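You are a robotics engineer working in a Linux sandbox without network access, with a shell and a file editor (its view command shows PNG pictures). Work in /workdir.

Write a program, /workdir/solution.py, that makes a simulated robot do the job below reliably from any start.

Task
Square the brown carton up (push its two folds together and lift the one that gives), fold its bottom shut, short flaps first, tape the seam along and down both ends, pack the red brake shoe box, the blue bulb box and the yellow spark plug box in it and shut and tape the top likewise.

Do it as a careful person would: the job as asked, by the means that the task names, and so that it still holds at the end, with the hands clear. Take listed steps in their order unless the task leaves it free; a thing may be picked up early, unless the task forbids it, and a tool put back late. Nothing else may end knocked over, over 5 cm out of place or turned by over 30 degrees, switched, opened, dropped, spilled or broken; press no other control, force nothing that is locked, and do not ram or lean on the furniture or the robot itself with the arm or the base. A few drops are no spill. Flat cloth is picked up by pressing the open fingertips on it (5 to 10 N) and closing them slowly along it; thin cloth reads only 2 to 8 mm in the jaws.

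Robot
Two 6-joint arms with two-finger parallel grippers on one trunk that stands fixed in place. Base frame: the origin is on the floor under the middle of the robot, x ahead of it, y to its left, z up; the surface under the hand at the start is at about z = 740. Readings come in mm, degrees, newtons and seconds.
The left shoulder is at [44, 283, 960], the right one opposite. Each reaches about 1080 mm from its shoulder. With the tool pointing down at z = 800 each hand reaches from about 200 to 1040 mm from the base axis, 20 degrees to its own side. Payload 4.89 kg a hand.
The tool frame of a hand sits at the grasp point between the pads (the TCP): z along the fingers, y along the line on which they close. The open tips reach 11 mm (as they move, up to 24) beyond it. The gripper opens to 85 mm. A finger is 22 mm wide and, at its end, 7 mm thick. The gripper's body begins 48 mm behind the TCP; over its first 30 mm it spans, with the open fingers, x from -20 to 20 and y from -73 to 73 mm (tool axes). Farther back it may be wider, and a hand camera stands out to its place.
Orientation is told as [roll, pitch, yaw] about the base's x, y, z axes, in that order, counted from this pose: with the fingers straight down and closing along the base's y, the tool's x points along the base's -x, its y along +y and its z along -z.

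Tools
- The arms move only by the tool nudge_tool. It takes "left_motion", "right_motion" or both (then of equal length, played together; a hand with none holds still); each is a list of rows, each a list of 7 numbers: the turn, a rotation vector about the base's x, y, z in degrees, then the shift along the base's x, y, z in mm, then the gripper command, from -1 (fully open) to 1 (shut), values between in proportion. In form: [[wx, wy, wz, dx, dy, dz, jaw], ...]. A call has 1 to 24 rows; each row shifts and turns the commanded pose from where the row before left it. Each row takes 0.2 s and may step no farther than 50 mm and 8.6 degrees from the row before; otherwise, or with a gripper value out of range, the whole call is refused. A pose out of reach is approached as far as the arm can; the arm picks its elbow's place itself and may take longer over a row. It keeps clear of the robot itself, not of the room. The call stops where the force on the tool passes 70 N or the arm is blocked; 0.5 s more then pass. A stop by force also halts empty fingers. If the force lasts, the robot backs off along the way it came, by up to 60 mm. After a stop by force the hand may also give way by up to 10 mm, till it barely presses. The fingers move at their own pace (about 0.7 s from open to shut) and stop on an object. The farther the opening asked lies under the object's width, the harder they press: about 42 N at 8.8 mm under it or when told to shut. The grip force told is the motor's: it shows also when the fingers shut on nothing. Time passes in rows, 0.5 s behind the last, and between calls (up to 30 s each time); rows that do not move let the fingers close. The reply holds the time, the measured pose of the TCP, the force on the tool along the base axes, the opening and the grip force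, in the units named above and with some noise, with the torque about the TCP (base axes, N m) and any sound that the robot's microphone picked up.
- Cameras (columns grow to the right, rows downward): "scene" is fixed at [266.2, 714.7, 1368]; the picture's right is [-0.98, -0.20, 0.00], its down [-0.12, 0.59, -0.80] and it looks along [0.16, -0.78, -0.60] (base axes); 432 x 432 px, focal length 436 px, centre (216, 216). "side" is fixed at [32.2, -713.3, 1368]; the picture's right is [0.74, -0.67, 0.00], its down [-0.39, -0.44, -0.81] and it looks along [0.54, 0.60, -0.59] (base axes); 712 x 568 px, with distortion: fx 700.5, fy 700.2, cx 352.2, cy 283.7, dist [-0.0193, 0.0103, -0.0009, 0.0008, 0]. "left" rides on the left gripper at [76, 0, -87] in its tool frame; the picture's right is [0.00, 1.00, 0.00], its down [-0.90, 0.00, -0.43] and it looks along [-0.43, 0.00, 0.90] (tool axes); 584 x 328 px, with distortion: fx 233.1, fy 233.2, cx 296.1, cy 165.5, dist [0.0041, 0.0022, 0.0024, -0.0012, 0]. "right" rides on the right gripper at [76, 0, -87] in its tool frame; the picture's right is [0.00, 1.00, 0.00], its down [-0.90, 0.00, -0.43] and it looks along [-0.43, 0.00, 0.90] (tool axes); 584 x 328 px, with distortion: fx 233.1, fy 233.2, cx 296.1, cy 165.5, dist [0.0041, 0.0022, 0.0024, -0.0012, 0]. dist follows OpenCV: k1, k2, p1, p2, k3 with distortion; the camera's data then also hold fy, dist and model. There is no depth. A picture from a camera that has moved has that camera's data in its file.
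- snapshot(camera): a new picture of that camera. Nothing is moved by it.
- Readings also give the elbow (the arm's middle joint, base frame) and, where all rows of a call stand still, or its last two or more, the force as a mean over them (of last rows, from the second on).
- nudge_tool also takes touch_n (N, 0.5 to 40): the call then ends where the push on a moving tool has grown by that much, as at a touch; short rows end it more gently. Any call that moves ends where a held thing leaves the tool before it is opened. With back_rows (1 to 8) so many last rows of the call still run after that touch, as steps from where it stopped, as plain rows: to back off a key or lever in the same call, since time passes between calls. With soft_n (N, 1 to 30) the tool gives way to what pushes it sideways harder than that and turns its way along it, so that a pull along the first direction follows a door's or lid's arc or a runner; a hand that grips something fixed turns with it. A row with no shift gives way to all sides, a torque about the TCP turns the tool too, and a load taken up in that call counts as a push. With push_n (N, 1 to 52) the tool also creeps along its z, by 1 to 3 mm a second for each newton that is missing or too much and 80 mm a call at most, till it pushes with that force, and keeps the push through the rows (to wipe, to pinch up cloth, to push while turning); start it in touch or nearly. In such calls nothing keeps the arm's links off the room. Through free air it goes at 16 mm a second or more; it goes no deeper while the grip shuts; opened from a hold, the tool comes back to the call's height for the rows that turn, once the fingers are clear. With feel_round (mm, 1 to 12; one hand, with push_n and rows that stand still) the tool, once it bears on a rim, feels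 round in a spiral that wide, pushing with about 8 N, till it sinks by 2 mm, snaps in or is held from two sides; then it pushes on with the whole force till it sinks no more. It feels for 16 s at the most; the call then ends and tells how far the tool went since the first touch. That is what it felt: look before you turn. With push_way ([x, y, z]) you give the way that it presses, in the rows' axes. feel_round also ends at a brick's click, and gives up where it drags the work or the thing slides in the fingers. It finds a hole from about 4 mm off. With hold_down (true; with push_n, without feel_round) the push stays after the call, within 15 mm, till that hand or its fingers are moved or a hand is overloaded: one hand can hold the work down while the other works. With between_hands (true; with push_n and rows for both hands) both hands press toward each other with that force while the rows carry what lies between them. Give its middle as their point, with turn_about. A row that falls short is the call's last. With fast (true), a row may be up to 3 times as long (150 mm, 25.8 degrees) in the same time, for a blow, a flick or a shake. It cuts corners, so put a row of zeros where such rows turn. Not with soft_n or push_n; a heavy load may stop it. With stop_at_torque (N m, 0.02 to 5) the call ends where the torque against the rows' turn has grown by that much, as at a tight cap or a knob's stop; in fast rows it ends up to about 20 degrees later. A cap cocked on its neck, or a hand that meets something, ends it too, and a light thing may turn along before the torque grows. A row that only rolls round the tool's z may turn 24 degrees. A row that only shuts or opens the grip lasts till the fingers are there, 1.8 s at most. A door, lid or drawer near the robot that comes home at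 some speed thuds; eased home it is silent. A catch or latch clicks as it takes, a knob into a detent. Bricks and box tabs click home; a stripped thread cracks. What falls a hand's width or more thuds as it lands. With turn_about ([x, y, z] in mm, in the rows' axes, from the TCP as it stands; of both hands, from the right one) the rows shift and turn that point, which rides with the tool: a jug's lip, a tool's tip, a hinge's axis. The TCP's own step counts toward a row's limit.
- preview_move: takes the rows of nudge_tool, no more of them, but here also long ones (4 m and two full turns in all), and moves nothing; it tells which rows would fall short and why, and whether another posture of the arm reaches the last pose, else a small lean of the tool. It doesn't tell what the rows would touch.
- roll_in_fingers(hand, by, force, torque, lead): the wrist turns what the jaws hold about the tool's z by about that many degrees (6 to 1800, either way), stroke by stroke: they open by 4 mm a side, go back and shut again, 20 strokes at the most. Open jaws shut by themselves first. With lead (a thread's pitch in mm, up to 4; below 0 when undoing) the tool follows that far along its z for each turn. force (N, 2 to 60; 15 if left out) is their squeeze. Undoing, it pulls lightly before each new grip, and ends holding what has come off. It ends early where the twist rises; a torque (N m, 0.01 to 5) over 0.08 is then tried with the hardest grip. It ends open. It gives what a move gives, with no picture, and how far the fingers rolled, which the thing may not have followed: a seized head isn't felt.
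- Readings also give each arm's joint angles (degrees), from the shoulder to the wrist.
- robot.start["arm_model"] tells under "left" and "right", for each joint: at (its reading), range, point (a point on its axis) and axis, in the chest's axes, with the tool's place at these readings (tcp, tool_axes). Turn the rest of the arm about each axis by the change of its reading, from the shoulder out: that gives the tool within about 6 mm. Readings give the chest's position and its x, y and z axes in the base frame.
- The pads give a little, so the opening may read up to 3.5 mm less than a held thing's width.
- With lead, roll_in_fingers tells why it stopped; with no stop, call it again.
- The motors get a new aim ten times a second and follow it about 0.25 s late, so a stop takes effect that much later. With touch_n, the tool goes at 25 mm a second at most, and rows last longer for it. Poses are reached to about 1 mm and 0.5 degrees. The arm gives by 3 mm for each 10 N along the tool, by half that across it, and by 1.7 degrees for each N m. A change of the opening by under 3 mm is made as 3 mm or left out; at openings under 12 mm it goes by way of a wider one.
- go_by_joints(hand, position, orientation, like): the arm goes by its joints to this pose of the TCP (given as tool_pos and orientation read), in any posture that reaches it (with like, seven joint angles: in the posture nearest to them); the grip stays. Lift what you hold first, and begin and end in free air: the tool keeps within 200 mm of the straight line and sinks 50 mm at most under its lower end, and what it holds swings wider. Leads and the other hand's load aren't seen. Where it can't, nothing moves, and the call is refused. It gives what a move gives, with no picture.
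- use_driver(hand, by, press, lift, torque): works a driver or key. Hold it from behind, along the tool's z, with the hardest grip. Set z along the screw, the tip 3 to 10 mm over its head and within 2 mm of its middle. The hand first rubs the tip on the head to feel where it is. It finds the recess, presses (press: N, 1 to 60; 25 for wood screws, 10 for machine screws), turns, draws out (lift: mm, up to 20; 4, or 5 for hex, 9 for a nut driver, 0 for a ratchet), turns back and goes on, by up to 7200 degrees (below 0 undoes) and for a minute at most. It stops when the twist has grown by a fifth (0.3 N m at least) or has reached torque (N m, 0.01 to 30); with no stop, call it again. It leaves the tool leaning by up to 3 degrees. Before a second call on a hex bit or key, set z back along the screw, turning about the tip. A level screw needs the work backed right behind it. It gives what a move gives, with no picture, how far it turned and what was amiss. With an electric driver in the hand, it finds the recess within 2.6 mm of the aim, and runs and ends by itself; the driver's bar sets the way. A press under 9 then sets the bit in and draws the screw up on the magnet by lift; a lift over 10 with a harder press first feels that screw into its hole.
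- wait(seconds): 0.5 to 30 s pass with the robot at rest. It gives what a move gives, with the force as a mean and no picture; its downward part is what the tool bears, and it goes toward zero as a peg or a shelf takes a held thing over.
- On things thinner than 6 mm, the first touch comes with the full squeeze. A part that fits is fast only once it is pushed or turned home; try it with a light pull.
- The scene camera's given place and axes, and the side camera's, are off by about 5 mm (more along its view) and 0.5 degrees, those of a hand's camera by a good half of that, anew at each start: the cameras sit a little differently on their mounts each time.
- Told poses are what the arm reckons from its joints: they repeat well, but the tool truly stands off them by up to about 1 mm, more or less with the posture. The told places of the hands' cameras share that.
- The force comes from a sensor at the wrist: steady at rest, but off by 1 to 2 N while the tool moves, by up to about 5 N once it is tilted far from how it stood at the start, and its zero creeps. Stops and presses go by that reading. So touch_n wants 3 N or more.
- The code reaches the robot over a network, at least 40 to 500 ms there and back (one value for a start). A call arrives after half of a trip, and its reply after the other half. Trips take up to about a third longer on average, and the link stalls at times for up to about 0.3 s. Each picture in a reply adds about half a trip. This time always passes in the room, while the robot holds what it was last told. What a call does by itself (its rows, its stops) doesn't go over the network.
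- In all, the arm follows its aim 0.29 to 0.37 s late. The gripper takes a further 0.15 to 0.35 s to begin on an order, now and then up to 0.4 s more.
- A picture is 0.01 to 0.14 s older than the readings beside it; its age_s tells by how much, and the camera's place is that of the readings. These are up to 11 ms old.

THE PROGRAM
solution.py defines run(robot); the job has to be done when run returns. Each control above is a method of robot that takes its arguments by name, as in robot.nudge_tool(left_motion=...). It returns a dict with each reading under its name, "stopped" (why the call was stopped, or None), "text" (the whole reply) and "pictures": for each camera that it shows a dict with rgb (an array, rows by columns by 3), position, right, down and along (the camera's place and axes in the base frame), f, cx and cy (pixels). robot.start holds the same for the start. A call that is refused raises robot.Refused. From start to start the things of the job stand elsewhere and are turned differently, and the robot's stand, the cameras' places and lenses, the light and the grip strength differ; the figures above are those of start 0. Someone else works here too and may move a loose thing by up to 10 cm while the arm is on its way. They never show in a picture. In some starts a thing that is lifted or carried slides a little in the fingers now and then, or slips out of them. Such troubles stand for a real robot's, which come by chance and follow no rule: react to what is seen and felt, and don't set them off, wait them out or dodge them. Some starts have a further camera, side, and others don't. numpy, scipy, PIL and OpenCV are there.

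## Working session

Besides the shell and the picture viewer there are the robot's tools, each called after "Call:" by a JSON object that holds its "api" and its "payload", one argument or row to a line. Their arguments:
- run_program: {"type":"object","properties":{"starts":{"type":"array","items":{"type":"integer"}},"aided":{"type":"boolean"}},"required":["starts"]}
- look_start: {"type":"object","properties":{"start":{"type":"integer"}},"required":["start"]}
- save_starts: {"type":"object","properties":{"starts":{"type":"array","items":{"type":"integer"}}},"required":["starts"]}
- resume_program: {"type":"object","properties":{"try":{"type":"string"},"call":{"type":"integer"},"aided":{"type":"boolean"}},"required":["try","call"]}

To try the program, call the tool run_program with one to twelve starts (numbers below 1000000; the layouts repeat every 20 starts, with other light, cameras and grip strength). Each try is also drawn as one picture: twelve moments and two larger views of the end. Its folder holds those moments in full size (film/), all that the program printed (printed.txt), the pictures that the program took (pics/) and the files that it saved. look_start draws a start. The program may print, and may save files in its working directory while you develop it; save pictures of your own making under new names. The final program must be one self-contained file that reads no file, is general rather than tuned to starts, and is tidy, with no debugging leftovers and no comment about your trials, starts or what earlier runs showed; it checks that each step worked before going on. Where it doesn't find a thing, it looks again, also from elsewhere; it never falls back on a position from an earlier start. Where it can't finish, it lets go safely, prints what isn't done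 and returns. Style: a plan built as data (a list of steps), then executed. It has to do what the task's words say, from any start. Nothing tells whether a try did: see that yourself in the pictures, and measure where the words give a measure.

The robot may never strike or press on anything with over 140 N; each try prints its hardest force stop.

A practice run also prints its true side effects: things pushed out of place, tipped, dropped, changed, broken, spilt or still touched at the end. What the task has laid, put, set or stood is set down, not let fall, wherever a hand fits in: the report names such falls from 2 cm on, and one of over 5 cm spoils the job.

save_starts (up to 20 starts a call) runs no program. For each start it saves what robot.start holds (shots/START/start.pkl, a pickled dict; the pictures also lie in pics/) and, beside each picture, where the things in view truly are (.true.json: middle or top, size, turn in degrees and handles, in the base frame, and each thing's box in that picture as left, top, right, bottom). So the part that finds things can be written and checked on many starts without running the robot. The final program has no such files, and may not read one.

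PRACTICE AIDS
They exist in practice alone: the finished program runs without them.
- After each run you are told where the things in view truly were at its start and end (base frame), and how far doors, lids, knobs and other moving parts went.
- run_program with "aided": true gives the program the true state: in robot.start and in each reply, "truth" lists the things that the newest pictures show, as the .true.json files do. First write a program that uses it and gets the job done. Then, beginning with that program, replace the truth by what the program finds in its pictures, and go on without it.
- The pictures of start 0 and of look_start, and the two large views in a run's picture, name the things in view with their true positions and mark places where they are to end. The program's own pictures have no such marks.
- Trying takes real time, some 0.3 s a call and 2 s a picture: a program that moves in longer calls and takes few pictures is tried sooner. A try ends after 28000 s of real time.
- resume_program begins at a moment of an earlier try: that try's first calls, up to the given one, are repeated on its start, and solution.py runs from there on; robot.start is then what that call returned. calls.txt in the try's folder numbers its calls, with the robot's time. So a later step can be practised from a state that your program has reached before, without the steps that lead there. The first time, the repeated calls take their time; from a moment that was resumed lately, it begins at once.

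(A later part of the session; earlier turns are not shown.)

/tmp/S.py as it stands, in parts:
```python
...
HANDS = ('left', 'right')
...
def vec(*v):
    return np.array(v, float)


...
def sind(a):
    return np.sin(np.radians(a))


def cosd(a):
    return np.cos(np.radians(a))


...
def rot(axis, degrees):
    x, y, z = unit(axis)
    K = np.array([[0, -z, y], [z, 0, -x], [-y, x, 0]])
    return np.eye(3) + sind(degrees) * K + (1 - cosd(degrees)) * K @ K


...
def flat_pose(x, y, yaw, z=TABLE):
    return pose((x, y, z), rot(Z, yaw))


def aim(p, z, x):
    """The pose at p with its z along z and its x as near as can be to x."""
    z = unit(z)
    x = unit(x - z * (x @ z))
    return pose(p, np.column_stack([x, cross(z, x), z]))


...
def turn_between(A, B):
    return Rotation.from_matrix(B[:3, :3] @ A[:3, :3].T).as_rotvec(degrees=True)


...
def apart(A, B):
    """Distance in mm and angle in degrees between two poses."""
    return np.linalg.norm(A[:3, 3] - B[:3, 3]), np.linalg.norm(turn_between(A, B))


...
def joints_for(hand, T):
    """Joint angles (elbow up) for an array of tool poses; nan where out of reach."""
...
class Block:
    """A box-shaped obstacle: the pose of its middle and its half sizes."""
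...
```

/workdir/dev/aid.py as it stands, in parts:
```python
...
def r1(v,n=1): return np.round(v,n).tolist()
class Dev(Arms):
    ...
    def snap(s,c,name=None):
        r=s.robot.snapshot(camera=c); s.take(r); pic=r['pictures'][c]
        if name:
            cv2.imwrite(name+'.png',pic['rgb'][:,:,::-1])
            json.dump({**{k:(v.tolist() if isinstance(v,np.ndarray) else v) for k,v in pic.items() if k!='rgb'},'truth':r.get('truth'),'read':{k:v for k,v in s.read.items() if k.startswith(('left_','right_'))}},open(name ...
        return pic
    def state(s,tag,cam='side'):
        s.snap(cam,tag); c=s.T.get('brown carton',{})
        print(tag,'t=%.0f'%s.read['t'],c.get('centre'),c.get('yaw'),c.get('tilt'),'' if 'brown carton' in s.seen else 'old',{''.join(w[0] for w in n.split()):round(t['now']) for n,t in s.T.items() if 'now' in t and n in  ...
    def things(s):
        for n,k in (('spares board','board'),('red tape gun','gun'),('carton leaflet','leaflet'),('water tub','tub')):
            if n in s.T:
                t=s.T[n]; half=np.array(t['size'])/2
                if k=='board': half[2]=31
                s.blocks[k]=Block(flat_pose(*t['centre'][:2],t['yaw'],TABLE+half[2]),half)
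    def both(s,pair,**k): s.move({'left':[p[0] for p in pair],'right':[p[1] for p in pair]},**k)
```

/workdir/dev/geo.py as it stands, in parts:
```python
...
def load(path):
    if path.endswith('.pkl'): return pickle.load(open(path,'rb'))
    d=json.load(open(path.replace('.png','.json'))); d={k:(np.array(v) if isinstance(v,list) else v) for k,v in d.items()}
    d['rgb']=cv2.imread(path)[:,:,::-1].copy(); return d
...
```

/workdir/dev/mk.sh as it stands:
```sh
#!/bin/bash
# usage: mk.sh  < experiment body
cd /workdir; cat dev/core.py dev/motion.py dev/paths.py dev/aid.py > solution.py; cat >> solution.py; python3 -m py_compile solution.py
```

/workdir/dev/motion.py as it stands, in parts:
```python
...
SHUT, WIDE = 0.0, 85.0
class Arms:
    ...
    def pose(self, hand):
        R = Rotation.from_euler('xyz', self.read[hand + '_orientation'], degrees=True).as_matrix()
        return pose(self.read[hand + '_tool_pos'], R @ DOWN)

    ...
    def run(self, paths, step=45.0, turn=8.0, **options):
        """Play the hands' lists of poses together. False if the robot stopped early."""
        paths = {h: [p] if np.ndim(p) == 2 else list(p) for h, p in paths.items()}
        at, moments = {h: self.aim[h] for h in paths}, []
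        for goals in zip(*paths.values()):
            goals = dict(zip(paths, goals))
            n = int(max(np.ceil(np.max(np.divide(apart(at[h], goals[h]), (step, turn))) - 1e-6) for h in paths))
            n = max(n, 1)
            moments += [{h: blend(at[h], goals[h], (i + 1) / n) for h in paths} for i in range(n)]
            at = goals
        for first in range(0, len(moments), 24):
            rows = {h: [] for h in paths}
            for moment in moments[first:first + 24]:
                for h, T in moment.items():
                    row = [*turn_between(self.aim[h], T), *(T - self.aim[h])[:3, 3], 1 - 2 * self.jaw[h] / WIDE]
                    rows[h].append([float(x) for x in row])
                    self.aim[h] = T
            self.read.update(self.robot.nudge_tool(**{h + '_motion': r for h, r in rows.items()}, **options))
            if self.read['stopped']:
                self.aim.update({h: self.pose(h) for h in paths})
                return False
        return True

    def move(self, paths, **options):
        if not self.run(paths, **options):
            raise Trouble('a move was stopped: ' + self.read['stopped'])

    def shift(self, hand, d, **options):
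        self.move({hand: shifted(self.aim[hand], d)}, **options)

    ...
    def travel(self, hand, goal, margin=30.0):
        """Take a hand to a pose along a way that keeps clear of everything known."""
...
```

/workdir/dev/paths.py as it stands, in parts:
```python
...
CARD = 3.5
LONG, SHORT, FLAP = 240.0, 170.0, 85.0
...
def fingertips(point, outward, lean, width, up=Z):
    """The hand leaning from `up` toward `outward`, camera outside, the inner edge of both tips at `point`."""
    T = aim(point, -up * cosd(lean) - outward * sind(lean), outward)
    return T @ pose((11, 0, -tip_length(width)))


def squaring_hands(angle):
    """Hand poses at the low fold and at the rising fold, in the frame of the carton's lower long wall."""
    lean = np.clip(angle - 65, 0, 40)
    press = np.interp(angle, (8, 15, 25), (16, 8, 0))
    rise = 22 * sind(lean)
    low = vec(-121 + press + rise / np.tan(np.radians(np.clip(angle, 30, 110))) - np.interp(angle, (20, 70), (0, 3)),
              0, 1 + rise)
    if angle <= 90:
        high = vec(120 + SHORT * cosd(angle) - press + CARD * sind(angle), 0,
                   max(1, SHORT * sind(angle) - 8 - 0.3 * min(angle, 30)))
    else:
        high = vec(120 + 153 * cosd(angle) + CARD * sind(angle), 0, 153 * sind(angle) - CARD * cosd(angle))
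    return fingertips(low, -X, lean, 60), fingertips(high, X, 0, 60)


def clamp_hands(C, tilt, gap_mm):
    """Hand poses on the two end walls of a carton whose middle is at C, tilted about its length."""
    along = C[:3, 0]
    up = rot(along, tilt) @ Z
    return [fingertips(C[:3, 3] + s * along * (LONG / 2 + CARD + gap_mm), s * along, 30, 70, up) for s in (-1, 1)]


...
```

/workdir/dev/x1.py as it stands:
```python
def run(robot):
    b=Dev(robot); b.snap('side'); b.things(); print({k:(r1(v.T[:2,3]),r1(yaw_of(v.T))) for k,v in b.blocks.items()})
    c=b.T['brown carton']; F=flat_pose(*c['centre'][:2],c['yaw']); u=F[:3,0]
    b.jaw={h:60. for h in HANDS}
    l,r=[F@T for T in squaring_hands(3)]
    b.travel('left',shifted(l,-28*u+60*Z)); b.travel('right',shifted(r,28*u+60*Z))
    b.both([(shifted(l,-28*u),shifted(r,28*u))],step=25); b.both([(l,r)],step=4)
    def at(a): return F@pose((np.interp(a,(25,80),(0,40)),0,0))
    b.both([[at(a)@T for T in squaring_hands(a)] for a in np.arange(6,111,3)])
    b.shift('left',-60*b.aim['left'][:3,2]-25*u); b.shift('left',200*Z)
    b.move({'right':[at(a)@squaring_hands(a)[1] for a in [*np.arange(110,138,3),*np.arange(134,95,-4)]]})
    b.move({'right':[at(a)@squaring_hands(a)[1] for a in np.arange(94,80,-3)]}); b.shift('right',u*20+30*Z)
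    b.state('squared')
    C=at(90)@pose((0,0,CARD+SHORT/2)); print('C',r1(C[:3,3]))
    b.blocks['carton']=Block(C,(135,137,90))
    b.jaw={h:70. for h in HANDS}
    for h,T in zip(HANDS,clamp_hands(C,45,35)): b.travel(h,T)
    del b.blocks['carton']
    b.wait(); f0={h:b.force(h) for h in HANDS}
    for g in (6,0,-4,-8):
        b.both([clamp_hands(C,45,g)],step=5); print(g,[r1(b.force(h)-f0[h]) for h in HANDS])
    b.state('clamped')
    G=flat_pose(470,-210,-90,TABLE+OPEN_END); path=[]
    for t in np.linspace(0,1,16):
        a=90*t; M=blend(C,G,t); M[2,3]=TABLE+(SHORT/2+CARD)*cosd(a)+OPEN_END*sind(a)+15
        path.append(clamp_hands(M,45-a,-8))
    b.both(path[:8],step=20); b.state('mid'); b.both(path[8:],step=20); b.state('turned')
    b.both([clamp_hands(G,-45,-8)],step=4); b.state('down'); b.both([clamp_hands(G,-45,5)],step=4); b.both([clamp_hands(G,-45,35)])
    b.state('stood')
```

Call:
{"api": "run_program", "payload": {
  "starts": [14],
  "aided": true
}}

```text
start 14: the program ran to its end; ended at 60 s after 32 calls; force stops 0; side effects: none; picture: runs/015_start14/film.png
truly, at the start (base frame, mm): brown carton middle [433.0, -199.0, 742.0], turned -92.0 degrees; red brake shoe box middle [424.0, 138.0, 776.0], turned 115.0 degrees; brown carton inside top [388.0, -197.0, 828.0], turned -92.0 degrees; blue bulb box middle [508.0, 170.0, 780.0], turned 111.0 degrees; yellow spark plug box middle [587.0, 201.0, 771.0], turned 108.0 degrees; spares board middle [508.0, 170.0, 749.0], turned 111.0 degrees; brown carton back top flap middle [520.0, -372.0, 752.0], turned to 0.0 degrees (shut 90.0, open 0.0); brown carton right top flap middle [515.0, -407.0, 745.0], turned to -0.0 degrees (shut 90.0, open 0.0); brown carton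 back wall middle [426.0, -368.0, 752.0], turned to 178.0 degrees (shut 90.0, open 0.0); brown carton right wall middle [425.0, -404.0, 745.0], turned to 2.0 degrees (shut 90.0, open 0.0); brown carton front top flap middle [526.0, -202.0, 742.0], turned to 0.0 degrees (shut 90.0, open 0.0); brown carton left top flap middle [524.0, -167.0, 749.0], turned to 0.0 degrees (shut 90.0, open 0.0); water tub middle [816.0, 250.0, 767.0], turned -90.0 degrees; brown carton left wall middle [434.0, -163.0, 749.0], turned to 2.0 degrees (shut 90.0, open 0.0); brown carton back bottom flap middle [333.0, -365.0, 752.0], turned to 0.0 degrees (shut 90.0, open 0.0); brown carton right bottom flap middle [335.0, -400.0, 745.0], turned to -0.0 degrees (shut 90.0, open 0.0)
truly, at the end (base frame, mm): brown carton middle [433.0, -108.0, 742.0], turned -92.0 degrees; red brake shoe box middle [424.0, 138.0, 776.0], turned 115.0 degrees; brown carton inside top [388.0, -107.0, 828.0], turned -92.0 degrees; blue bulb box middle [508.0, 170.0, 780.0], turned 111.0 degrees; yellow spark plug box middle [587.0, 201.0, 771.0], turned 108.0 degrees; brown carton left wall middle [434.0, -65.0, 780.0], turned to 24.2 degrees (shut 90.0, open 0.0); brown carton left top flap middle [524.0, -68.0, 780.0], turned to 0.0 degrees (shut 90.0, open 0.0); brown carton right top flap middle [517.0, -309.0, 777.0], turned to -0.0 degrees (shut 90.0, open 0.0); brown carton right wall middle [427.0, -307.0, 777.0], turned to 24.2 degrees (shut 90.0, open 0.0); brown carton left bottom flap middle [344.0, -62.0, 780.0], turned to 0.0 degrees (shut 90.0, open 0.0); brown carton front top flap middle [526.0, -111.0, 742.0], turned to 0.1 degrees (shut 90.0, open 0.0); brown carton back top flap middle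 [522.0, -266.0, 815.0], turned to 0.0 degrees (shut 90.0, open 0.0); brown carton back wall middle [428.0, -263.0, 815.0], turned to 155.8 degrees (shut 90.0, open 0.0); red tape gun middle [441.0, -603.0, 769.0], turned 7.0 degrees; brown carton right bottom flap middle [337.0, -304.0, 777.0], turned to -0.0 degrees (shut 90.0, open 0.0); brown carton front bottom flap middle [339.0, -105.0, 742.0], turned to 0.1 degrees (shut 90.0, open 0.0)
truly, parts that move: brown carton back top flap turns from 90 (shut) to 0 (open) degrees: 0 at the start, 0 to 0 on the way, 0 at the end; brown carton right top flap turns from 90 (shut) to 0 (open) degrees: -0 at the start, -0 to -0 on the way, -0 at the end; brown carton back wall turns from 90 (shut) to 0 (open) degrees: 178 at the start, 72.4 to 178 on the way, 155.8 at the end; brown carton right wall turns from 90 (shut) to 0 (open) degrees: 2 at the start, 2 to 107.6 on the way, 24.2 at the end; brown carton front top flap turns from 90 (shut) to 0 (open) degrees: 0 at the start, 0 to 0.1 on the way, 0.1 at the end; brown carton left top flap turns from 90 (shut) to 0 (open) degrees: 0 at the start, 0 to 0 on the way, 0 at the end; brown carton left wall turns from 90 (shut) to 0 (open) degrees: 2 at the start, 2 to 107.6 on the way, 24.2 at the end; brown carton back bottom flap turns from 90 (shut) to 0 (open) degrees: 0 at the start, 0 to 0 on the way, 0 at the end
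{'table': ([700.0, 0.0], 0.0), 'board': ([508.0, 170.0], 111.0), 'tub': ([816.0, 250.0], -90.0)}
squared t=32 [434.0, -108.0, 742.0] -92.0 0  {'btf': 0, 'rtf': 0, 'bw': 140, 'rw': 40, 'ftf': 0, 'ltf': 0, 'lw': 40, 'bbf': 0, 'rbf': 0, 'lbf': 0} F [0.9, -0.6, 2.3] [-0.1, 0.0, 0.1]
C [431.6, -239.0, 828.5]
6 [[-1.0, 0.7, -0.2], [-0.5, -0.2, -0.1]]
0 [[-0.5, 0.7, 0.0], [-0.6, -0.1, -0.1]]
-4 [[-0.4, 0.6, 0.3], [-0.7, -0.2, -0.4]]
-8 [[-0.3, 0.5, -0.1], [-0.8, -0.3, -0.3]]
clamped t=48 [433.0, -108.0, 742.0] -92.0 0  {'btf': 0, 'rtf': 0, 'bw': 156, 'rw': 24, 'ftf': 0, 'ltf': 0, 'lw': 24, 'bbf': 0, 'rbf': 0, 'lbf': 0, 'fbf': 0} F [3.7, -1.0, 2.7] [-0.7, -0.9, -1.1]
mid t=51 [433.0, -108.0, 742.0] -92.0 0  {'btf': 0, 'rtf': 0, 'bw': 156, 'rw': 24, 'ftf': 0, 'ltf': 0, 'lw': 24, 'bbf': 0, 'rbf': 0, 'lbf': 0, 'fbf': 0} F [1.3, -1.1, 2.2] [-2.0, 0.4, -0.3]
turned t=54 [433.0, -108.0, 742.0] -92.0 0  {'btf': 0, 'rtf': 0, 'bw': 156, 'rw': 24, 'ftf': 0, 'ltf': 0, 'lw': 24, 'bbf': 0, 'rbf': 0, 'lbf': 0, 'fbf': 0} F [-1.4, 1.3, 1.7] [-5.6, 1.4, 1.1]
down t=56 [433.0, -108.0, 742.0] -92.0 0  {'btf': 0, 'rtf': 0, 'bw': 156, 'rw': 24, 'ftf': 0, 'ltf': 0, 'lw': 24, 'bbf': 0, 'rbf': 0, 'lbf': 0, 'fbf': 0} F [-1.4, 1.2, 1.5] [-5.3, 0.8, 1.4]
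stood t=60 [433.0, -108.0, 742.0] -92.0 0  {'btf': 0, 'rtf': 0, 'bw': 156, 'rw': 24, 'ftf': 0, 'ltf': 0, 'lw': 24, 'rbf': 0, 'lbf': 0, 'fbf': 0} F [-1.5, 1.1, 1.4] [-5.8, 0.9, 0.9]
```

```bash
cd /workdir && python3 - <<'EOF'
import re
s=open('dev/paths.py').read()
a=s.index('def squaring_hands'); b=s.index('def clamp_hands')
s=s[:a]+'''def squaring_hands(angle):
    """Hand poses at the low fold and at the rising fold, in the frame of the carton's lower long wall.

    On its way up the second hand turns so that one finger comes to bear on the top wall: from there on it
    holds the carton by itself."""
    lean = np.clip(angle - 65, 0, 30)
    squeeze = np.interp(angle, (8, 15, 25), (16, 8, 0))
    rise = 22 * sind(lean)
    low = vec(-121 + squeeze + rise * cosd(angle) - np.interp(angle, (20, 70), (0, 3)), 0, 1 + rise)
    tilt, twist = np.interp(angle, (35, 60), (0, 26)), np.interp(angle, (60, 85), (0, 60))
    depth = np.interp(angle, (0, 30, 50, 60, 85, 92, 110, 135), (15, 24, 20, 16, 19, 25, 25, 23.5))
    height = max(1, 2 * CARD + SHORT * sind(angle) - depth)
    at_corner = SHORT * cosd(angle) + CARD * sind(angle) - (depth - CARD) * sind(tilt) * sind(twist)
    on_wall = ((height - CARD) * cosd(angle) + CARD) / sind(angle)
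    high = vec(120 + max(at_corner, on_wall if angle > 60 else 0 * at_corner - 999) - squeeze, 16, height)
    turned = pose(high, rot(Z, -twist) @ rot(X, -tilt)) @ fingertips(vec(0, -25, 0), X, 0, 50)
    return fingertips(low, -X, lean, 60), turned


'''+s[b:]
s=s.replace("on_wall if angle > 60 else 0 * at_corner - 999","on_wall if angle > 60 else at_corner")
open('dev/paths.py','w').write(s)
s=open('dev/x1.py').read()
a=s.index("    b.both([[at(a)@T"); b=s.index("    b.state('squared')")
s=s[:a]+'''    b.both([[at(a)@T for T in squaring_hands(a)] for a in np.arange(6,61,3)]); b.state('t60')
    b.both([[at(a)@T for T in squaring_hands(a)] for a in np.arange(62,95,2)]); b.state('t94')
    b.shift('left',-60*b.aim['left'][:3,2]-25*u); b.shift('left',200*Z); b.state('alone')
    b.move({'right':[at(a)@squaring_hands(a)[1] for a in np.arange(95,138,2)]}); b.state('t137')
    b.move({'right':[at(a)@squaring_hands(a)[1] for a in np.arange(134,100,-4)]})
    b.shift('right',u*15+20*Z,step=5); b.shift('right',u*50+10*Z,step=10)
'''+s[b:]
s=s.replace("b.jaw={h:60. for h in HANDS}","b.jaw={'left':60.,'right':50.}")
open('dev/x1.py','w').write(s)
EOF
dev/mk.sh < dev/x1.py
```

```text
(no output)
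```

Call:
{"api": "run_program", "payload": {
  "starts": [14],
  "aided": true
}}

```text
start 14: the program crashed; ended at 29 s after 13 calls; force stops 0; side effects: spares carton right is still touched; spares carton back is still touched; picture: runs/016_start14/film.png
truly, at the start (base frame, mm): brown carton middle [433.0, -199.0, 742.0], turned -92.0 degrees; red brake shoe box middle [424.0, 138.0, 776.0], turned 115.0 degrees; brown carton inside top [388.0, -197.0, 828.0], turned -92.0 degrees; blue bulb box middle [508.0, 170.0, 780.0], turned 111.0 degrees; yellow spark plug box middle [587.0, 201.0, 771.0], turned 108.0 degrees; spares board middle [508.0, 170.0, 749.0], turned 111.0 degrees; brown carton back top flap middle [520.0, -372.0, 752.0], turned to 0.0 degrees (shut 90.0, open 0.0); brown carton right top flap middle [515.0, -407.0, 745.0], turned to -0.0 degrees (shut 90.0, open 0.0); brown carton back wall middle [426.0, -368.0, 752.0], turned to 178.0 degrees (shut 90.0, open 0.0); brown carton right wall middle [425.0, -404.0, 745.0], turned to 2.0 degrees (shut 90.0, open 0.0); brown carton front top flap middle [526.0, -202.0, 742.0], turned to 0.0 degrees (shut 90.0, open 0.0); brown carton left top flap middle [524.0, -167.0, 749.0], turned to 0.0 degrees (shut 90.0, open 0.0); water tub middle [816.0, 250.0, 767.0], turned -90.0 degrees; brown carton left wall middle [434.0, -163.0, 749.0], turned to 2.0 degrees (shut 90.0, open 0.0); brown carton back bottom flap middle [333.0, -365.0, 752.0], turned to 0.0 degrees (shut 90.0, open 0.0); brown carton right bottom flap middle [335.0, -400.0, 745.0], turned to -0.0 degrees (shut 90.0, open 0.0)
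truly, at the end (base frame, mm): brown carton middle [443.0, -241.0, 742.0], turned -86.0 degrees; red brake shoe box middle [424.0, 138.0, 776.0], turned 115.0 degrees; brown carton inside top [399.0, -244.0, 828.0], turned -86.0 degrees; blue bulb box middle [508.0, 170.0, 780.0], turned 111.0 degrees; yellow spark plug box middle [587.0, 201.0, 771.0], turned 108.0 degrees; brown carton right wall middle [449.0, -329.0, 823.0], turned to 113.0 degrees (shut 90.0, open 0.0); brown carton right bottom flap middle [359.0, -335.0, 822.0], turned to -0.0 degrees (shut 90.0, open 0.0); brown carton back wall middle [439.0, -175.0, 902.0], turned to 67.0 degrees (shut 90.0, open 0.0); brown carton right top flap middle [538.0, -324.0, 822.0], turned to -0.0 degrees (shut 90.0, open 0.0); brown carton back bottom flap middle [345.0, -181.0, 902.0], turned to 0.0 degrees (shut 90.0, open 0.0); brown carton back top flap middle [533.0, -169.0, 902.0], turned to 0.0 degrees (shut 90.0, open 0.0); brown carton front bottom flap middle [349.0, -247.0, 742.0], turned to 0.6 degrees (shut 90.0, open 0.0); brown carton left wall middle [434.0, -86.0, 821.0], turned to 113.0 degrees (shut 90.0, open 0.0); brown carton front top flap middle [537.0, -235.0, 742.0], turned to 0.7 degrees (shut 90.0, open 0.0); brown carton left top flap middle [523.0, -81.0, 821.0], turned to 0.0 degrees (shut 90.0, open 0.0); brown carton left bottom flap middle [344.0, -92.0, 821.0], turned to 0.0 degrees (shut 90.0, open 0.0)
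truly, parts that move: brown carton back top flap turns from 90 (shut) to 0 (open) degrees: 0 at the start, 0 to 0 on the way, 0 at the end; brown carton right top flap turns from 90 (shut) to 0 (open) degrees: -0 at the start, -0 to -0 on the way, -0 at the end; brown carton back wall turns from 90 (shut) to 0 (open) degrees: 178 at the start, 67 to 178 on the way, 67 at the end; brown carton right wall turns from 90 (shut) to 0 (open) degrees: 2 at the start, 2 to 113 on the way, 113 at the end; brown carton front top flap turns from 90 (shut) to 0 (open) degrees: 0 at the start, 0 to 0.8 on the way, 0.7 at the end; brown carton left top flap turns from 90 (shut) to 0 (open) degrees: 0 at the start, 0 to 0 on the way, 0 at the end; brown carton left wall turns from 90 (shut) to 0 (open) degrees: 2 at the start, 2 to 113 on the way, 113 at the end; brown carton back bottom flap turns from 90 (shut) to 0 (open) degrees: 0 at the start, 0 to 0 on the way, 0 at the end
{'table': ([700.0, 0.0], 0.0), 'board': ([508.0, 170.0], 111.0), 'tub': ([816.0, 250.0], -90.0)}
t60 t=17 [434.0, -223.0, 750.0] -91.0 4  {'btf': 0, 'rtf': 0, 'bw': 125, 'rw': 55, 'ftf': 0, 'ltf': 0, 'lw': 55, 'bbf': 0, 'rbf': 0, 'lbf': 0, 'fbf': 0} F [0.3, 3.4, 0.2] [-2.6, -2.1, 1.2]
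t94 t=22 [442.0, -241.0, 742.0] -87.0 0  {'btf': 0, 'rtf': 0, 'bw': 86, 'rw': 94, 'ftf': 1, 'ltf': 0, 'lw': 94, 'bbf': 0, 'rbf': 0, 'lbf': 0, 'fbf': 1} F [1.1, -0.9, 1.3] [-4.1, -1.0, 5.4]
alone t=25 [442.0, -241.0, 742.0] -87.0 0  {'btf': 0, 'rtf': 0, 'bw': 86, 'rw': 94, 'ftf': 1, 'ltf': 0, 'lw': 94, 'bbf': 0, 'rbf': 0, 'lbf': 0, 'fbf': 1} F [1.1, -0.8, 1.4] [-2.7, -1.0, 4.1]
Traceback (most recent call last):
  File "solution.py", line 457, in run
    b.move({'right':[at(a)@squaring_hands(a)[1] for a in np.arange(95,138,2)]}); b.state('t137')
    ~~~~~~^^^^^^^^^^^^^^^^^^^^^^^^^^^^^^^^^^^^^^^^^^^^^^^^^^^^^^^^^^^^^^^^^^^^^
  File "solution.py", line 276, in move
    raise Trouble('a move was stopped: ' + self.read['stopped'])
<run_path>.Trouble: a move was stopped: stopped in row 11 (right hand): the held thing left the tool; the commanded pose is now the measured one
```

```bash
cd /workdir && python3 - <<'EOF'
s=open('dev/paths.py').read()
a=s.index("    tilt, twist ="); b=s.index("    turned = pose(high")
s=s[:a]+'''    tilt, twist = np.interp(angle, (40, 68), (0, 26)), np.interp(angle, (68, 88), (0, 60))
    depth = np.interp(angle, (0, 30, 70, 86, 92, 110, 135), (15, 22, 20, 20, 25, 25, 23.5))
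    height = max(1, 2 * CARD + SHORT * sind(angle) - depth)
    at_corner = SHORT * cosd(angle) + CARD * sind(angle) - (depth - CARD) * sind(tilt) * sind(twist)
    on_wall = ((height - CARD) * cosd(angle) + CARD) / sind(angle) if angle > 60 else at_corner
    high = vec(120 + max(at_corner, on_wall) - squeeze, 22 - 18 * sind(tilt), height)
'''+s[b:]
open('dev/paths.py','w').write(s)
s=open('dev/motion.py').read()
a=s.index("        for first in range(0, len(moments), 24):"); b=s.index("    def move(self")
s=s[:a]+'''        while moments:
            rows = {h: [] for h in paths}
            for moment in moments[:24]:
                for h, T in moment.items():
                    row = [*turn_between(self.aim[h], T), *(T - self.aim[h])[:3, 3], 1 - 2 * self.jaw[h] / WIDE]
                    rows[h].append([float(x) for x in row])
                    self.aim[h] = T
            self.read.update(self.robot.nudge_tool(**{h + '_motion': r for h, r in rows.items()}, **options))
            stopped = self.read['stopped']
            if not stopped:
                moments = moments[24:]
                continue
            self.aim.update({h: self.pose(h) for h in paths})
            if 'held thing' not in stopped or any(len(self.load[h]) for h in paths):
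                return False
            # Empty fingers have merely parted from what they were pushing: go on from here.
            done = np.argmin([sum(sum(apart(self.aim[h], m[h])) for h in paths) for m in moments[:24]])
            return self.run({h: [m[h] for m in moments[done:]] for h in paths}, step, turn, **options)
        return True

'''+s[b:]
open('dev/motion.py','w').write(s)
EOF
sed -i "s/b.state('t60')/b.state('t60')/; s/np.arange(62,95,2)/np.arange(62,95,1.5)/" dev/x1.py; dev/mk.sh < dev/x1.py
```

```text
(no output)
```

Call:
{"api": "run_program", "payload": {
  "starts": [14],
  "aided": true
}}

```text
start 14: the program ran to its end; ended at 72 s after 39 calls; force stops 0; side effects: none; picture: runs/017_start14/film.png
truly, at the start (base frame, mm): brown carton middle [433.0, -199.0, 742.0], turned -92.0 degrees; red brake shoe box middle [424.0, 138.0, 776.0], turned 115.0 degrees; brown carton inside top [388.0, -197.0, 828.0], turned -92.0 degrees; blue bulb box middle [508.0, 170.0, 780.0], turned 111.0 degrees; yellow spark plug box middle [587.0, 201.0, 771.0], turned 108.0 degrees; spares board middle [508.0, 170.0, 749.0], turned 111.0 degrees; brown carton back top flap middle [520.0, -372.0, 752.0], turned to 0.0 degrees (shut 90.0, open 0.0); brown carton right top flap middle [515.0, -407.0, 745.0], turned to -0.0 degrees (shut 90.0, open 0.0); brown carton back wall middle [426.0, -368.0, 752.0], turned to 178.0 degrees (shut 90.0, open 0.0); brown carton right wall middle [425.0, -404.0, 745.0], turned to 2.0 degrees (shut 90.0, open 0.0); brown carton front top flap middle [526.0, -202.0, 742.0], turned to 0.0 degrees (shut 90.0, open 0.0); brown carton left top flap middle [524.0, -167.0, 749.0], turned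 to 0.0 degrees (shut 90.0, open 0.0); water tub middle [816.0, 250.0, 767.0], turned -90.0 degrees; brown carton left wall middle [434.0, -163.0, 749.0], turned to 2.0 degrees (shut 90.0, open 0.0); brown carton back bottom flap middle [333.0, -365.0, 752.0], turned to 0.0 degrees (shut 90.0, open 0.0); brown carton right bottom flap middle [335.0, -400.0, 745.0], turned to -0.0 degrees (shut 90.0, open 0.0)
truly, at the end (base frame, mm): brown carton middle [428.0, -239.0, 742.0], turned -92.0 degrees; red brake shoe box middle [424.0, 138.0, 776.0], turned 115.0 degrees; blue bulb box middle [508.0, 170.0, 780.0], turned 111.0 degrees; yellow spark plug box middle [587.0, 201.0, 771.0], turned 108.0 degrees; brown carton right top flap middle [514.0, -392.0, 823.0], turned to 0.2 degrees (shut 90.0, open 0.0); brown carton right wall middle [424.0, -389.0, 823.0], turned to 70.5 degrees (shut 90.0, open 0.0); brown carton back top flap middle [521.0, -298.0, 906.0], turned to 0.0 degrees (shut 90.0, open 0.0); brown carton left wall middle [431.0, -146.0, 824.0], turned to 70.5 degrees (shut 90.0, open 0.0); brown carton left top flap middle [521.0, -148.0, 824.0], turned to 0.0 degrees (shut 90.0, open 0.0); brown carton back wall middle [427.0, -296.0, 906.0], turned to 109.5 degrees (shut 90.0, open 0.0); brown carton right bottom flap middle [334.0, -387.0, 823.0], turned to -0.0 degrees (shut 90.0, open 0.0); brown carton left bottom flap middle [341.0, -143.0, 824.0], turned to 0.0 degrees (shut 90.0, open 0.0); red tape gun middle [441.0, -602.0, 769.0], turned 7.0 degrees; brown carton back bottom flap middle [333.0, -293.0, 906.0], turned to 0.0 degrees (shut 90.0, open 0.0); spares board middle [508.0, 170.0, 749.0], turned 111.0 degrees; brown carton front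 top flap middle [522.0, -242.0, 742.0], turned to 0.4 degrees (shut 90.0, open 0.0)
truly, parts that move: brown carton back top flap turns from 90 (shut) to 0 (open) degrees: 0 at the start, 0 to 0 on the way, 0 at the end; brown carton right top flap turns from 90 (shut) to 0 (open) degrees: -0 at the start, -0 to 0.2 on the way, 0.2 at the end; brown carton back wall turns from 90 (shut) to 0 (open) degrees: 178 at the start, 45 to 178 on the way, 109.5 at the end; brown carton right wall turns from 90 (shut) to 0 (open) degrees: 2 at the start, 2 to 135 on the way, 70.5 at the end; brown carton front top flap turns from 90 (shut) to 0 (open) degrees: 0 at the start, 0 to 0.4 on the way, 0.4 at the end; brown carton left top flap turns from 90 (shut) to 0 (open) degrees: 0 at the start, 0 to 0 on the way, 0 at the end; brown carton left wall turns from 90 (shut) to 0 (open) degrees: 2 at the start, 2 to 135 on the way, 70.5 at the end; brown carton back bottom flap turns from 90 (shut) to 0 (open) degrees: 0 at the start, 0 to 0 on the way, 0 at the end
{'table': ([700.0, 0.0], 0.0), 'board': ([508.0, 170.0], 111.0), 'tub': ([816.0, 250.0], -90.0)}
t60 t=16 [431.0, -222.0, 742.0] -92.0 0  {'btf': 0, 'rtf': 0, 'bw': 121, 'rw': 59, 'ftf': 0, 'ltf': 0, 'lw': 59, 'bbf': 0, 'rbf': 0, 'lbf': 0, 'fbf': 0} F [-0.3, 2.9, -1.0] [-1.7, -2.8, 1.7]
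t94 t=22 [429.0, -238.0, 742.0] -92.0 0  {'btf': 0, 'rtf': 0, 'bw': 88, 'rw': 92, 'ftf': 0, 'ltf': 0, 'lw': 92, 'bbf': 0, 'rbf': 0, 'lbf': 0, 'fbf': 0} F [0.6, -1.0, 2.4] [-2.2, -1.4, 5.5]
alone t=26 [429.0, -237.0, 742.0] -92.0 0  {'btf': 0, 'rtf': 0, 'bw': 88, 'rw': 92, 'ftf': 0, 'ltf': 0, 'lw': 92, 'bbf': 0, 'rbf': 0, 'lbf': 0, 'fbf': 0} F [0.8, -0.9, 2.4] [-0.6, -1.1, 3.3]
t137 t=34 [429.0, -240.0, 742.0] -92.0 0  {'btf': 0, 'rtf': 0, 'bw': 45, 'rw': 135, 'ftf': 0, 'ltf': 0, 'lw': 135, 'bbf': 0, 'rbf': 0, 'lbf': 0, 'fbf': 0} F [0.9, -0.7, 2.4] [-3.6, -5.5, 13.3]
squared t=42 [429.0, -240.0, 742.0] -92.0 0  {'btf': 0, 'rtf': 0, 'bw': 99, 'rw': 81, 'ftf': 0, 'ltf': 0, 'lw': 81, 'bbf': 0, 'rbf': 0, 'lbf': 0, 'fbf': 0} F [0.8, -0.9, 2.3] [-1.5, 0.3, 0.1]
C [431.6, -239.0, 828.5]
6 [[0.4, 0.2, -0.7], [0.1, -0.2, -0.4]]
0 [[0.3, 0.2, -0.2], [0.2, -0.2, -0.4]]
-4 [[-0.3, 0.6, 0.0], [-0.1, -0.2, -0.2]]
-8 [[0.5, 0.3, -0.4], [0.5, -0.5, -0.4]]
clamped t=59 [429.0, -240.0, 742.0] -92.0 0  {'btf': 0, 'rtf': 0, 'bw': 99, 'rw': 81, 'ltf': 0, 'lw': 81, 'bbf': 0, 'rbf': 0, 'lbf': 0, 'fbf': 0} F [3.7, -1.2, 2.3] [-0.3, -0.9, -1.7]
mid t=62 [429.0, -240.0, 742.0] -92.0 0  {'btf': 0, 'rtf': 0, 'bw': 99, 'rw': 81, 'ftf': 0, 'ltf': 0, 'lw': 81, 'bbf': 0, 'rbf': 0, 'lbf': 0} F [1.4, -1.3, 1.8] [-1.9, 0.0, -0.1]
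turned t=65 [428.0, -239.0, 742.0] -92.0 0  {'btf': 0, 'rtf': 0, 'bw': 98, 'rw': 82, 'ftf': 0, 'ltf': 0, 'lw': 82, 'bbf': 0, 'rbf': 0, 'lbf': 0} F [-2.2, 0.9, 1.2] [-5.4, 0.1, 0.6]
down t=68 [428.0, -239.0, 742.0] -92.0 0  {'btf': 0, 'rtf': 0, 'bw': 99, 'rw': 81, 'ftf': 0, 'ltf': 0, 'lw': 81, 'bbf': 0, 'rbf': 0, 'lbf': 0} F [-1.5, 1.3, 1.3] [-7.4, -1.8, 16.9]
stood t=72 [428.0, -239.0, 742.0] -92.0 0  {'btf': 0, 'rtf': 0, 'bw': 110, 'rw': 70, 'ltf': 0, 'lw': 70, 'bbf': 0, 'rbf': 0, 'lbf': 0} F [-1.7, 1.7, 1.6] [-4.8, 1.1, 1.1]
```

```bash
cd /workdir && cat > dev/crop.py <<'EOF'
import sys,cv2,numpy as np
# crop.py dir x0 y0 x1 y1 scale cols names...
d=sys.argv[1]; x0,y0,x1,y1=map(int,sys.argv[2:6]); k=float(sys.argv[6]); cols=int(sys.argv[7]); ims=[]
for n in sys.argv[8:]:
    i=cv2.resize(cv2.imread(f'runs/{d}/{n}.png')[y0:y1,x0:x1],None,fx=k,fy=k,interpolation=cv2.INTER_CUBIC); cv2.putText(i,n,(3,14),0,0.5,(0,255,255),1); ims.append(i)
while len(ims)%cols: ims.append(ims[0]*0)
cv2.imwrite('/tmp/m.png',np.vstack([np.hstack(ims[i:i+cols]) for i in range(0,len(ims),cols)]))
EOF
python3 dev/crop.py 017_start14 180 120 520 460 1.3 3 t137 clamped turned; python3 -c "
import json
for n in ('clamped','turned'):
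    r=json.load(open('runs/017_start14/%s.json'%n))['read']; print({k:v for k,v in r.items() if 'pos' in k or 'orient' in k or 'width' in k or 'joint' in k})"
```

```text
{'left_tool_pos': [430.5, -85.9, 834.7], 'left_orientation': [49.0, -20.8, -114.2], 'left_grip_width': 70.5, 'left_joint angles': [41.5, 39.8, 0.0, 127.2, 219.2, 90.1, -63.2], 'right_tool_pos': [428.0, -425.2, 839.0], 'right_orientation': [-39.7, -30.2, 103.0], 'right_grip_width': 70.5, 'right_joint angles': [-58.3, -1.7, 0.0, 158.8, 143.4, 43.2, -156.2]}
{'left_tool_pos': [476.5, -57.0, 897.0], 'left_orientation': [-49.3, -21.1, -67.9], 'left_grip_width': 70.5, 'left_joint angles': [20.6, 34.4, 0.0, 88.3, 89.5, 46.6, -70.6], 'right_tool_pos': [483.1, -396.4, 901.3], 'right_orientation': [57.8, -12.7, 59.0], 'right_grip_width': 70.5, 'right_joint angles': [-23.3, 28.4, 0.0, 96.1, 66.8, 76.8, -96.7]}
```

View /tmp/m.png

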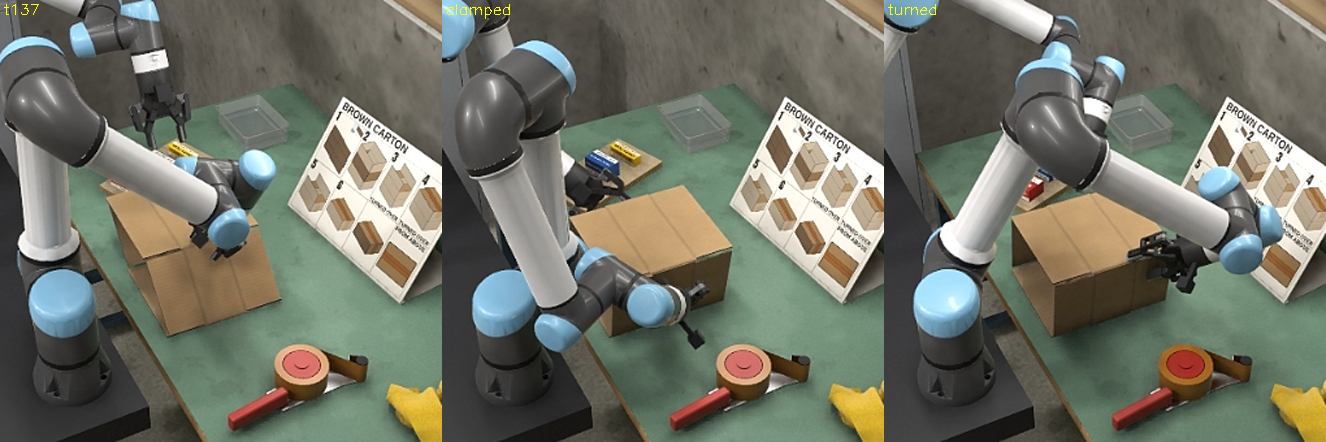

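```bash
cd /workdir && grep -n snapshot runs/017_start14/calls.txt | tr '\n' ' '; cat >> dev/aid.py <<'EOF'
    def run(s,paths,*a,**k):
        ok=super().run(paths,*a,**k)
        e={h:r1(apart(s.aim[h],s.pose(h))) for h in paths}
        if max(max(d[0]/10,d[1]/5) for d in e.values())>1 or s.verbose:
            print('   OFF t=%.0f'%s.read['t'],e,[l[:300] for l in s.read['text'].split('\n') if not l.startswith(('left_','right_','t:','chest'))])
        return ok
    verbose=False
EOF
cat > dev/x2.py <<'EOF'
def run(robot):
    b=Dev(robot); b.snap('side'); b.things(); b.verbose=True
    C=flat_pose(429,-250,-92,828.5)
    b.blocks['carton']=Block(C,(135,137,90))
    b.jaw={h:70. for h in HANDS}
    for h,T in zip(HANDS,clamp_hands(C,45,35)):
        print(r1(joints_for(h,np.array([b.aim[h],T])),0)); b.travel(h,T)
EOF
dev/mk.sh < dev/x2.py
```

```text
1:1 0.2 s snapshot 7:7 16.7 s snapshot 9:9 22.7 s snapshot 12:12 26.5 s snapshot 15:15 34.0 s snapshot 20:20 42.5 s snapshot 30:30 59.1 s snapshot 32:32 62.2 s snapshot 34:34 65.4 s snapshot 36:36 68.5 s snapshot 39:39 71.9 s snapshot 
```

Call:
{"api": "resume_program", "payload": {
  "try": "017_start14",
  "call": 19,
  "aided": true
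}}

```text
start 14: the program ran to its end; ended at 53 s after 5 calls; force stops 0; side effects: none; picture: runs/018_start14/film.png
truly, at the start (base frame, mm): brown carton middle [433.0, -199.0, 742.0], turned -92.0 degrees; red brake shoe box middle [424.0, 138.0, 776.0], turned 115.0 degrees; brown carton inside top [388.0, -197.0, 828.0], turned -92.0 degrees; blue bulb box middle [508.0, 170.0, 780.0], turned 111.0 degrees; yellow spark plug box middle [587.0, 201.0, 771.0], turned 108.0 degrees; spares board middle [508.0, 170.0, 749.0], turned 111.0 degrees; brown carton back top flap middle [520.0, -372.0, 752.0], turned to 0.0 degrees (shut 90.0, open 0.0); brown carton right top flap middle [515.0, -407.0, 745.0], turned to -0.0 degrees (shut 90.0, open 0.0); brown carton back wall middle [426.0, -368.0, 752.0], turned to 178.0 degrees (shut 90.0, open 0.0); brown carton right wall middle [425.0, -404.0, 745.0], turned to 2.0 degrees (shut 90.0, open 0.0); brown carton front top flap middle [526.0, -202.0, 742.0], turned to 0.0 degrees (shut 90.0, open 0.0); brown carton left top flap middle [524.0, -167.0, 749.0], turned to 0.0 degrees (shut 90.0, open 0.0); water tub middle [816.0, 250.0, 767.0], turned -90.0 degrees; brown carton left wall middle [434.0, -163.0, 749.0], turned to 2.0 degrees (shut 90.0, open 0.0); brown carton back bottom flap middle [333.0, -365.0, 752.0], turned to 0.0 degrees (shut 90.0, open 0.0); brown carton right bottom flap middle [335.0, -400.0, 745.0], turned to -0.0 degrees (shut 90.0, open 0.0)
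truly, at the end (base frame, mm): brown carton middle [429.0, -240.0, 742.0], turned -92.0 degrees; red brake shoe box middle [424.0, 138.0, 776.0], turned 115.0 degrees; blue bulb box middle [508.0, 170.0, 780.0], turned 111.0 degrees; yellow spark plug box middle [587.0, 201.0, 771.0], turned 108.0 degrees; brown carton left wall middle [432.0, -131.0, 828.0], turned to 81.2 degrees (shut 90.0, open 0.0); brown carton right wall middle [424.0, -374.0, 827.0], turned to 81.2 degrees (shut 90.0, open 0.0); brown carton left bottom flap middle [342.0, -128.0, 828.0], turned to -0.0 degrees (shut 90.0, open 0.0); brown carton left top flap middle [522.0, -133.0, 828.0], turned to -0.0 degrees (shut 90.0, open 0.0); brown carton right top flap middle [514.0, -377.0, 827.0], turned to -0.0 degrees (shut 90.0, open 0.0); brown carton right bottom flap middle [335.0, -372.0, 827.0], turned to -0.0 degrees (shut 90.0, open 0.0); red tape gun middle [441.0, -602.0, 769.0], turned 7.0 degrees; brown carton back wall middle [428.0, -265.0, 913.0], turned to 98.8 degrees (shut 90.0, open 0.0); brown carton front bottom flap middle [335.0, -237.0, 742.0], turned to 0.1 degrees (shut 90.0, open 0.0); brown carton back top flap middle [522.0, -268.0, 913.0], turned to 0.0 degrees (shut 90.0, open 0.0); brown carton front top flap middle [522.0, -243.0, 742.0], turned to 0.2 degrees (shut 90.0, open 0.0); brown carton back bottom flap middle [334.0, -262.0, 913.0], turned to 0.0 degrees (shut 90.0, open 0.0)
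truly, parts that move: brown carton back top flap turns from 90 (shut) to 0 (open) degrees: 0 at the start, 0 to 0 on the way, 0 at the end; brown carton right top flap turns from 90 (shut) to 0 (open) degrees: -0 at the start, -0 to -0 on the way, -0 at the end; brown carton back wall turns from 90 (shut) to 0 (open) degrees: 178 at the start, 45 to 178 on the way, 98.8 at the end; brown carton right wall turns from 90 (shut) to 0 (open) degrees: 2 at the start, 2 to 135 on the way, 81.2 at the end; brown carton front top flap turns from 90 (shut) to 0 (open) degrees: 0 at the start, 0 to 0.2 on the way, 0.2 at the end; brown carton left top flap turns from 90 (shut) to 0 (open) degrees: 0 at the start, 0 to 0 on the way, -0 at the end; brown carton left wall turns from 90 (shut) to 0 (open) degrees: 2 at the start, 2 to 135 on the way, 81.2 at the end; brown carton back bottom flap turns from 90 (shut) to 0 (open) degrees: 0 at the start, 0 to 0 on the way, 0 at the end
[[27.0, 7.0, 110.0, 130.0, 64.0, -62.0], [40.0, 40.0, 129.0, 221.0, 89.0, -64.0]]
   OFF t=45 {'left': [0.1, 0.2]} ["left joints allow a turn about the tool's z of: [110.0, -230.0]"]
   OFF t=47 {'left': [0.4, 0.2]} ["left joints allow a turn about the tool's z of: [110.0, -240.0]"]
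[[-28.0, -6.0, 123.0, 95.0, 75.0, -58.0], [-65.0, -2.0, 165.0, 148.0, 39.0, -173.0]]
   OFF t=49 {'right': [0.6, 0.1]} ["right joints allow a turn about the tool's z of: [230.0, -110.0]"]
   OFF t=53 {'right': [19.9, 8.8]} ["right hand out of reach, approached as far as the arm can: row 14 (row 14: the arm would meet the robot's body; short by 11.0 mm and 5.0 degrees)", "right joints allow a turn about the tool's z of: [330.0, -10.0]"]
```

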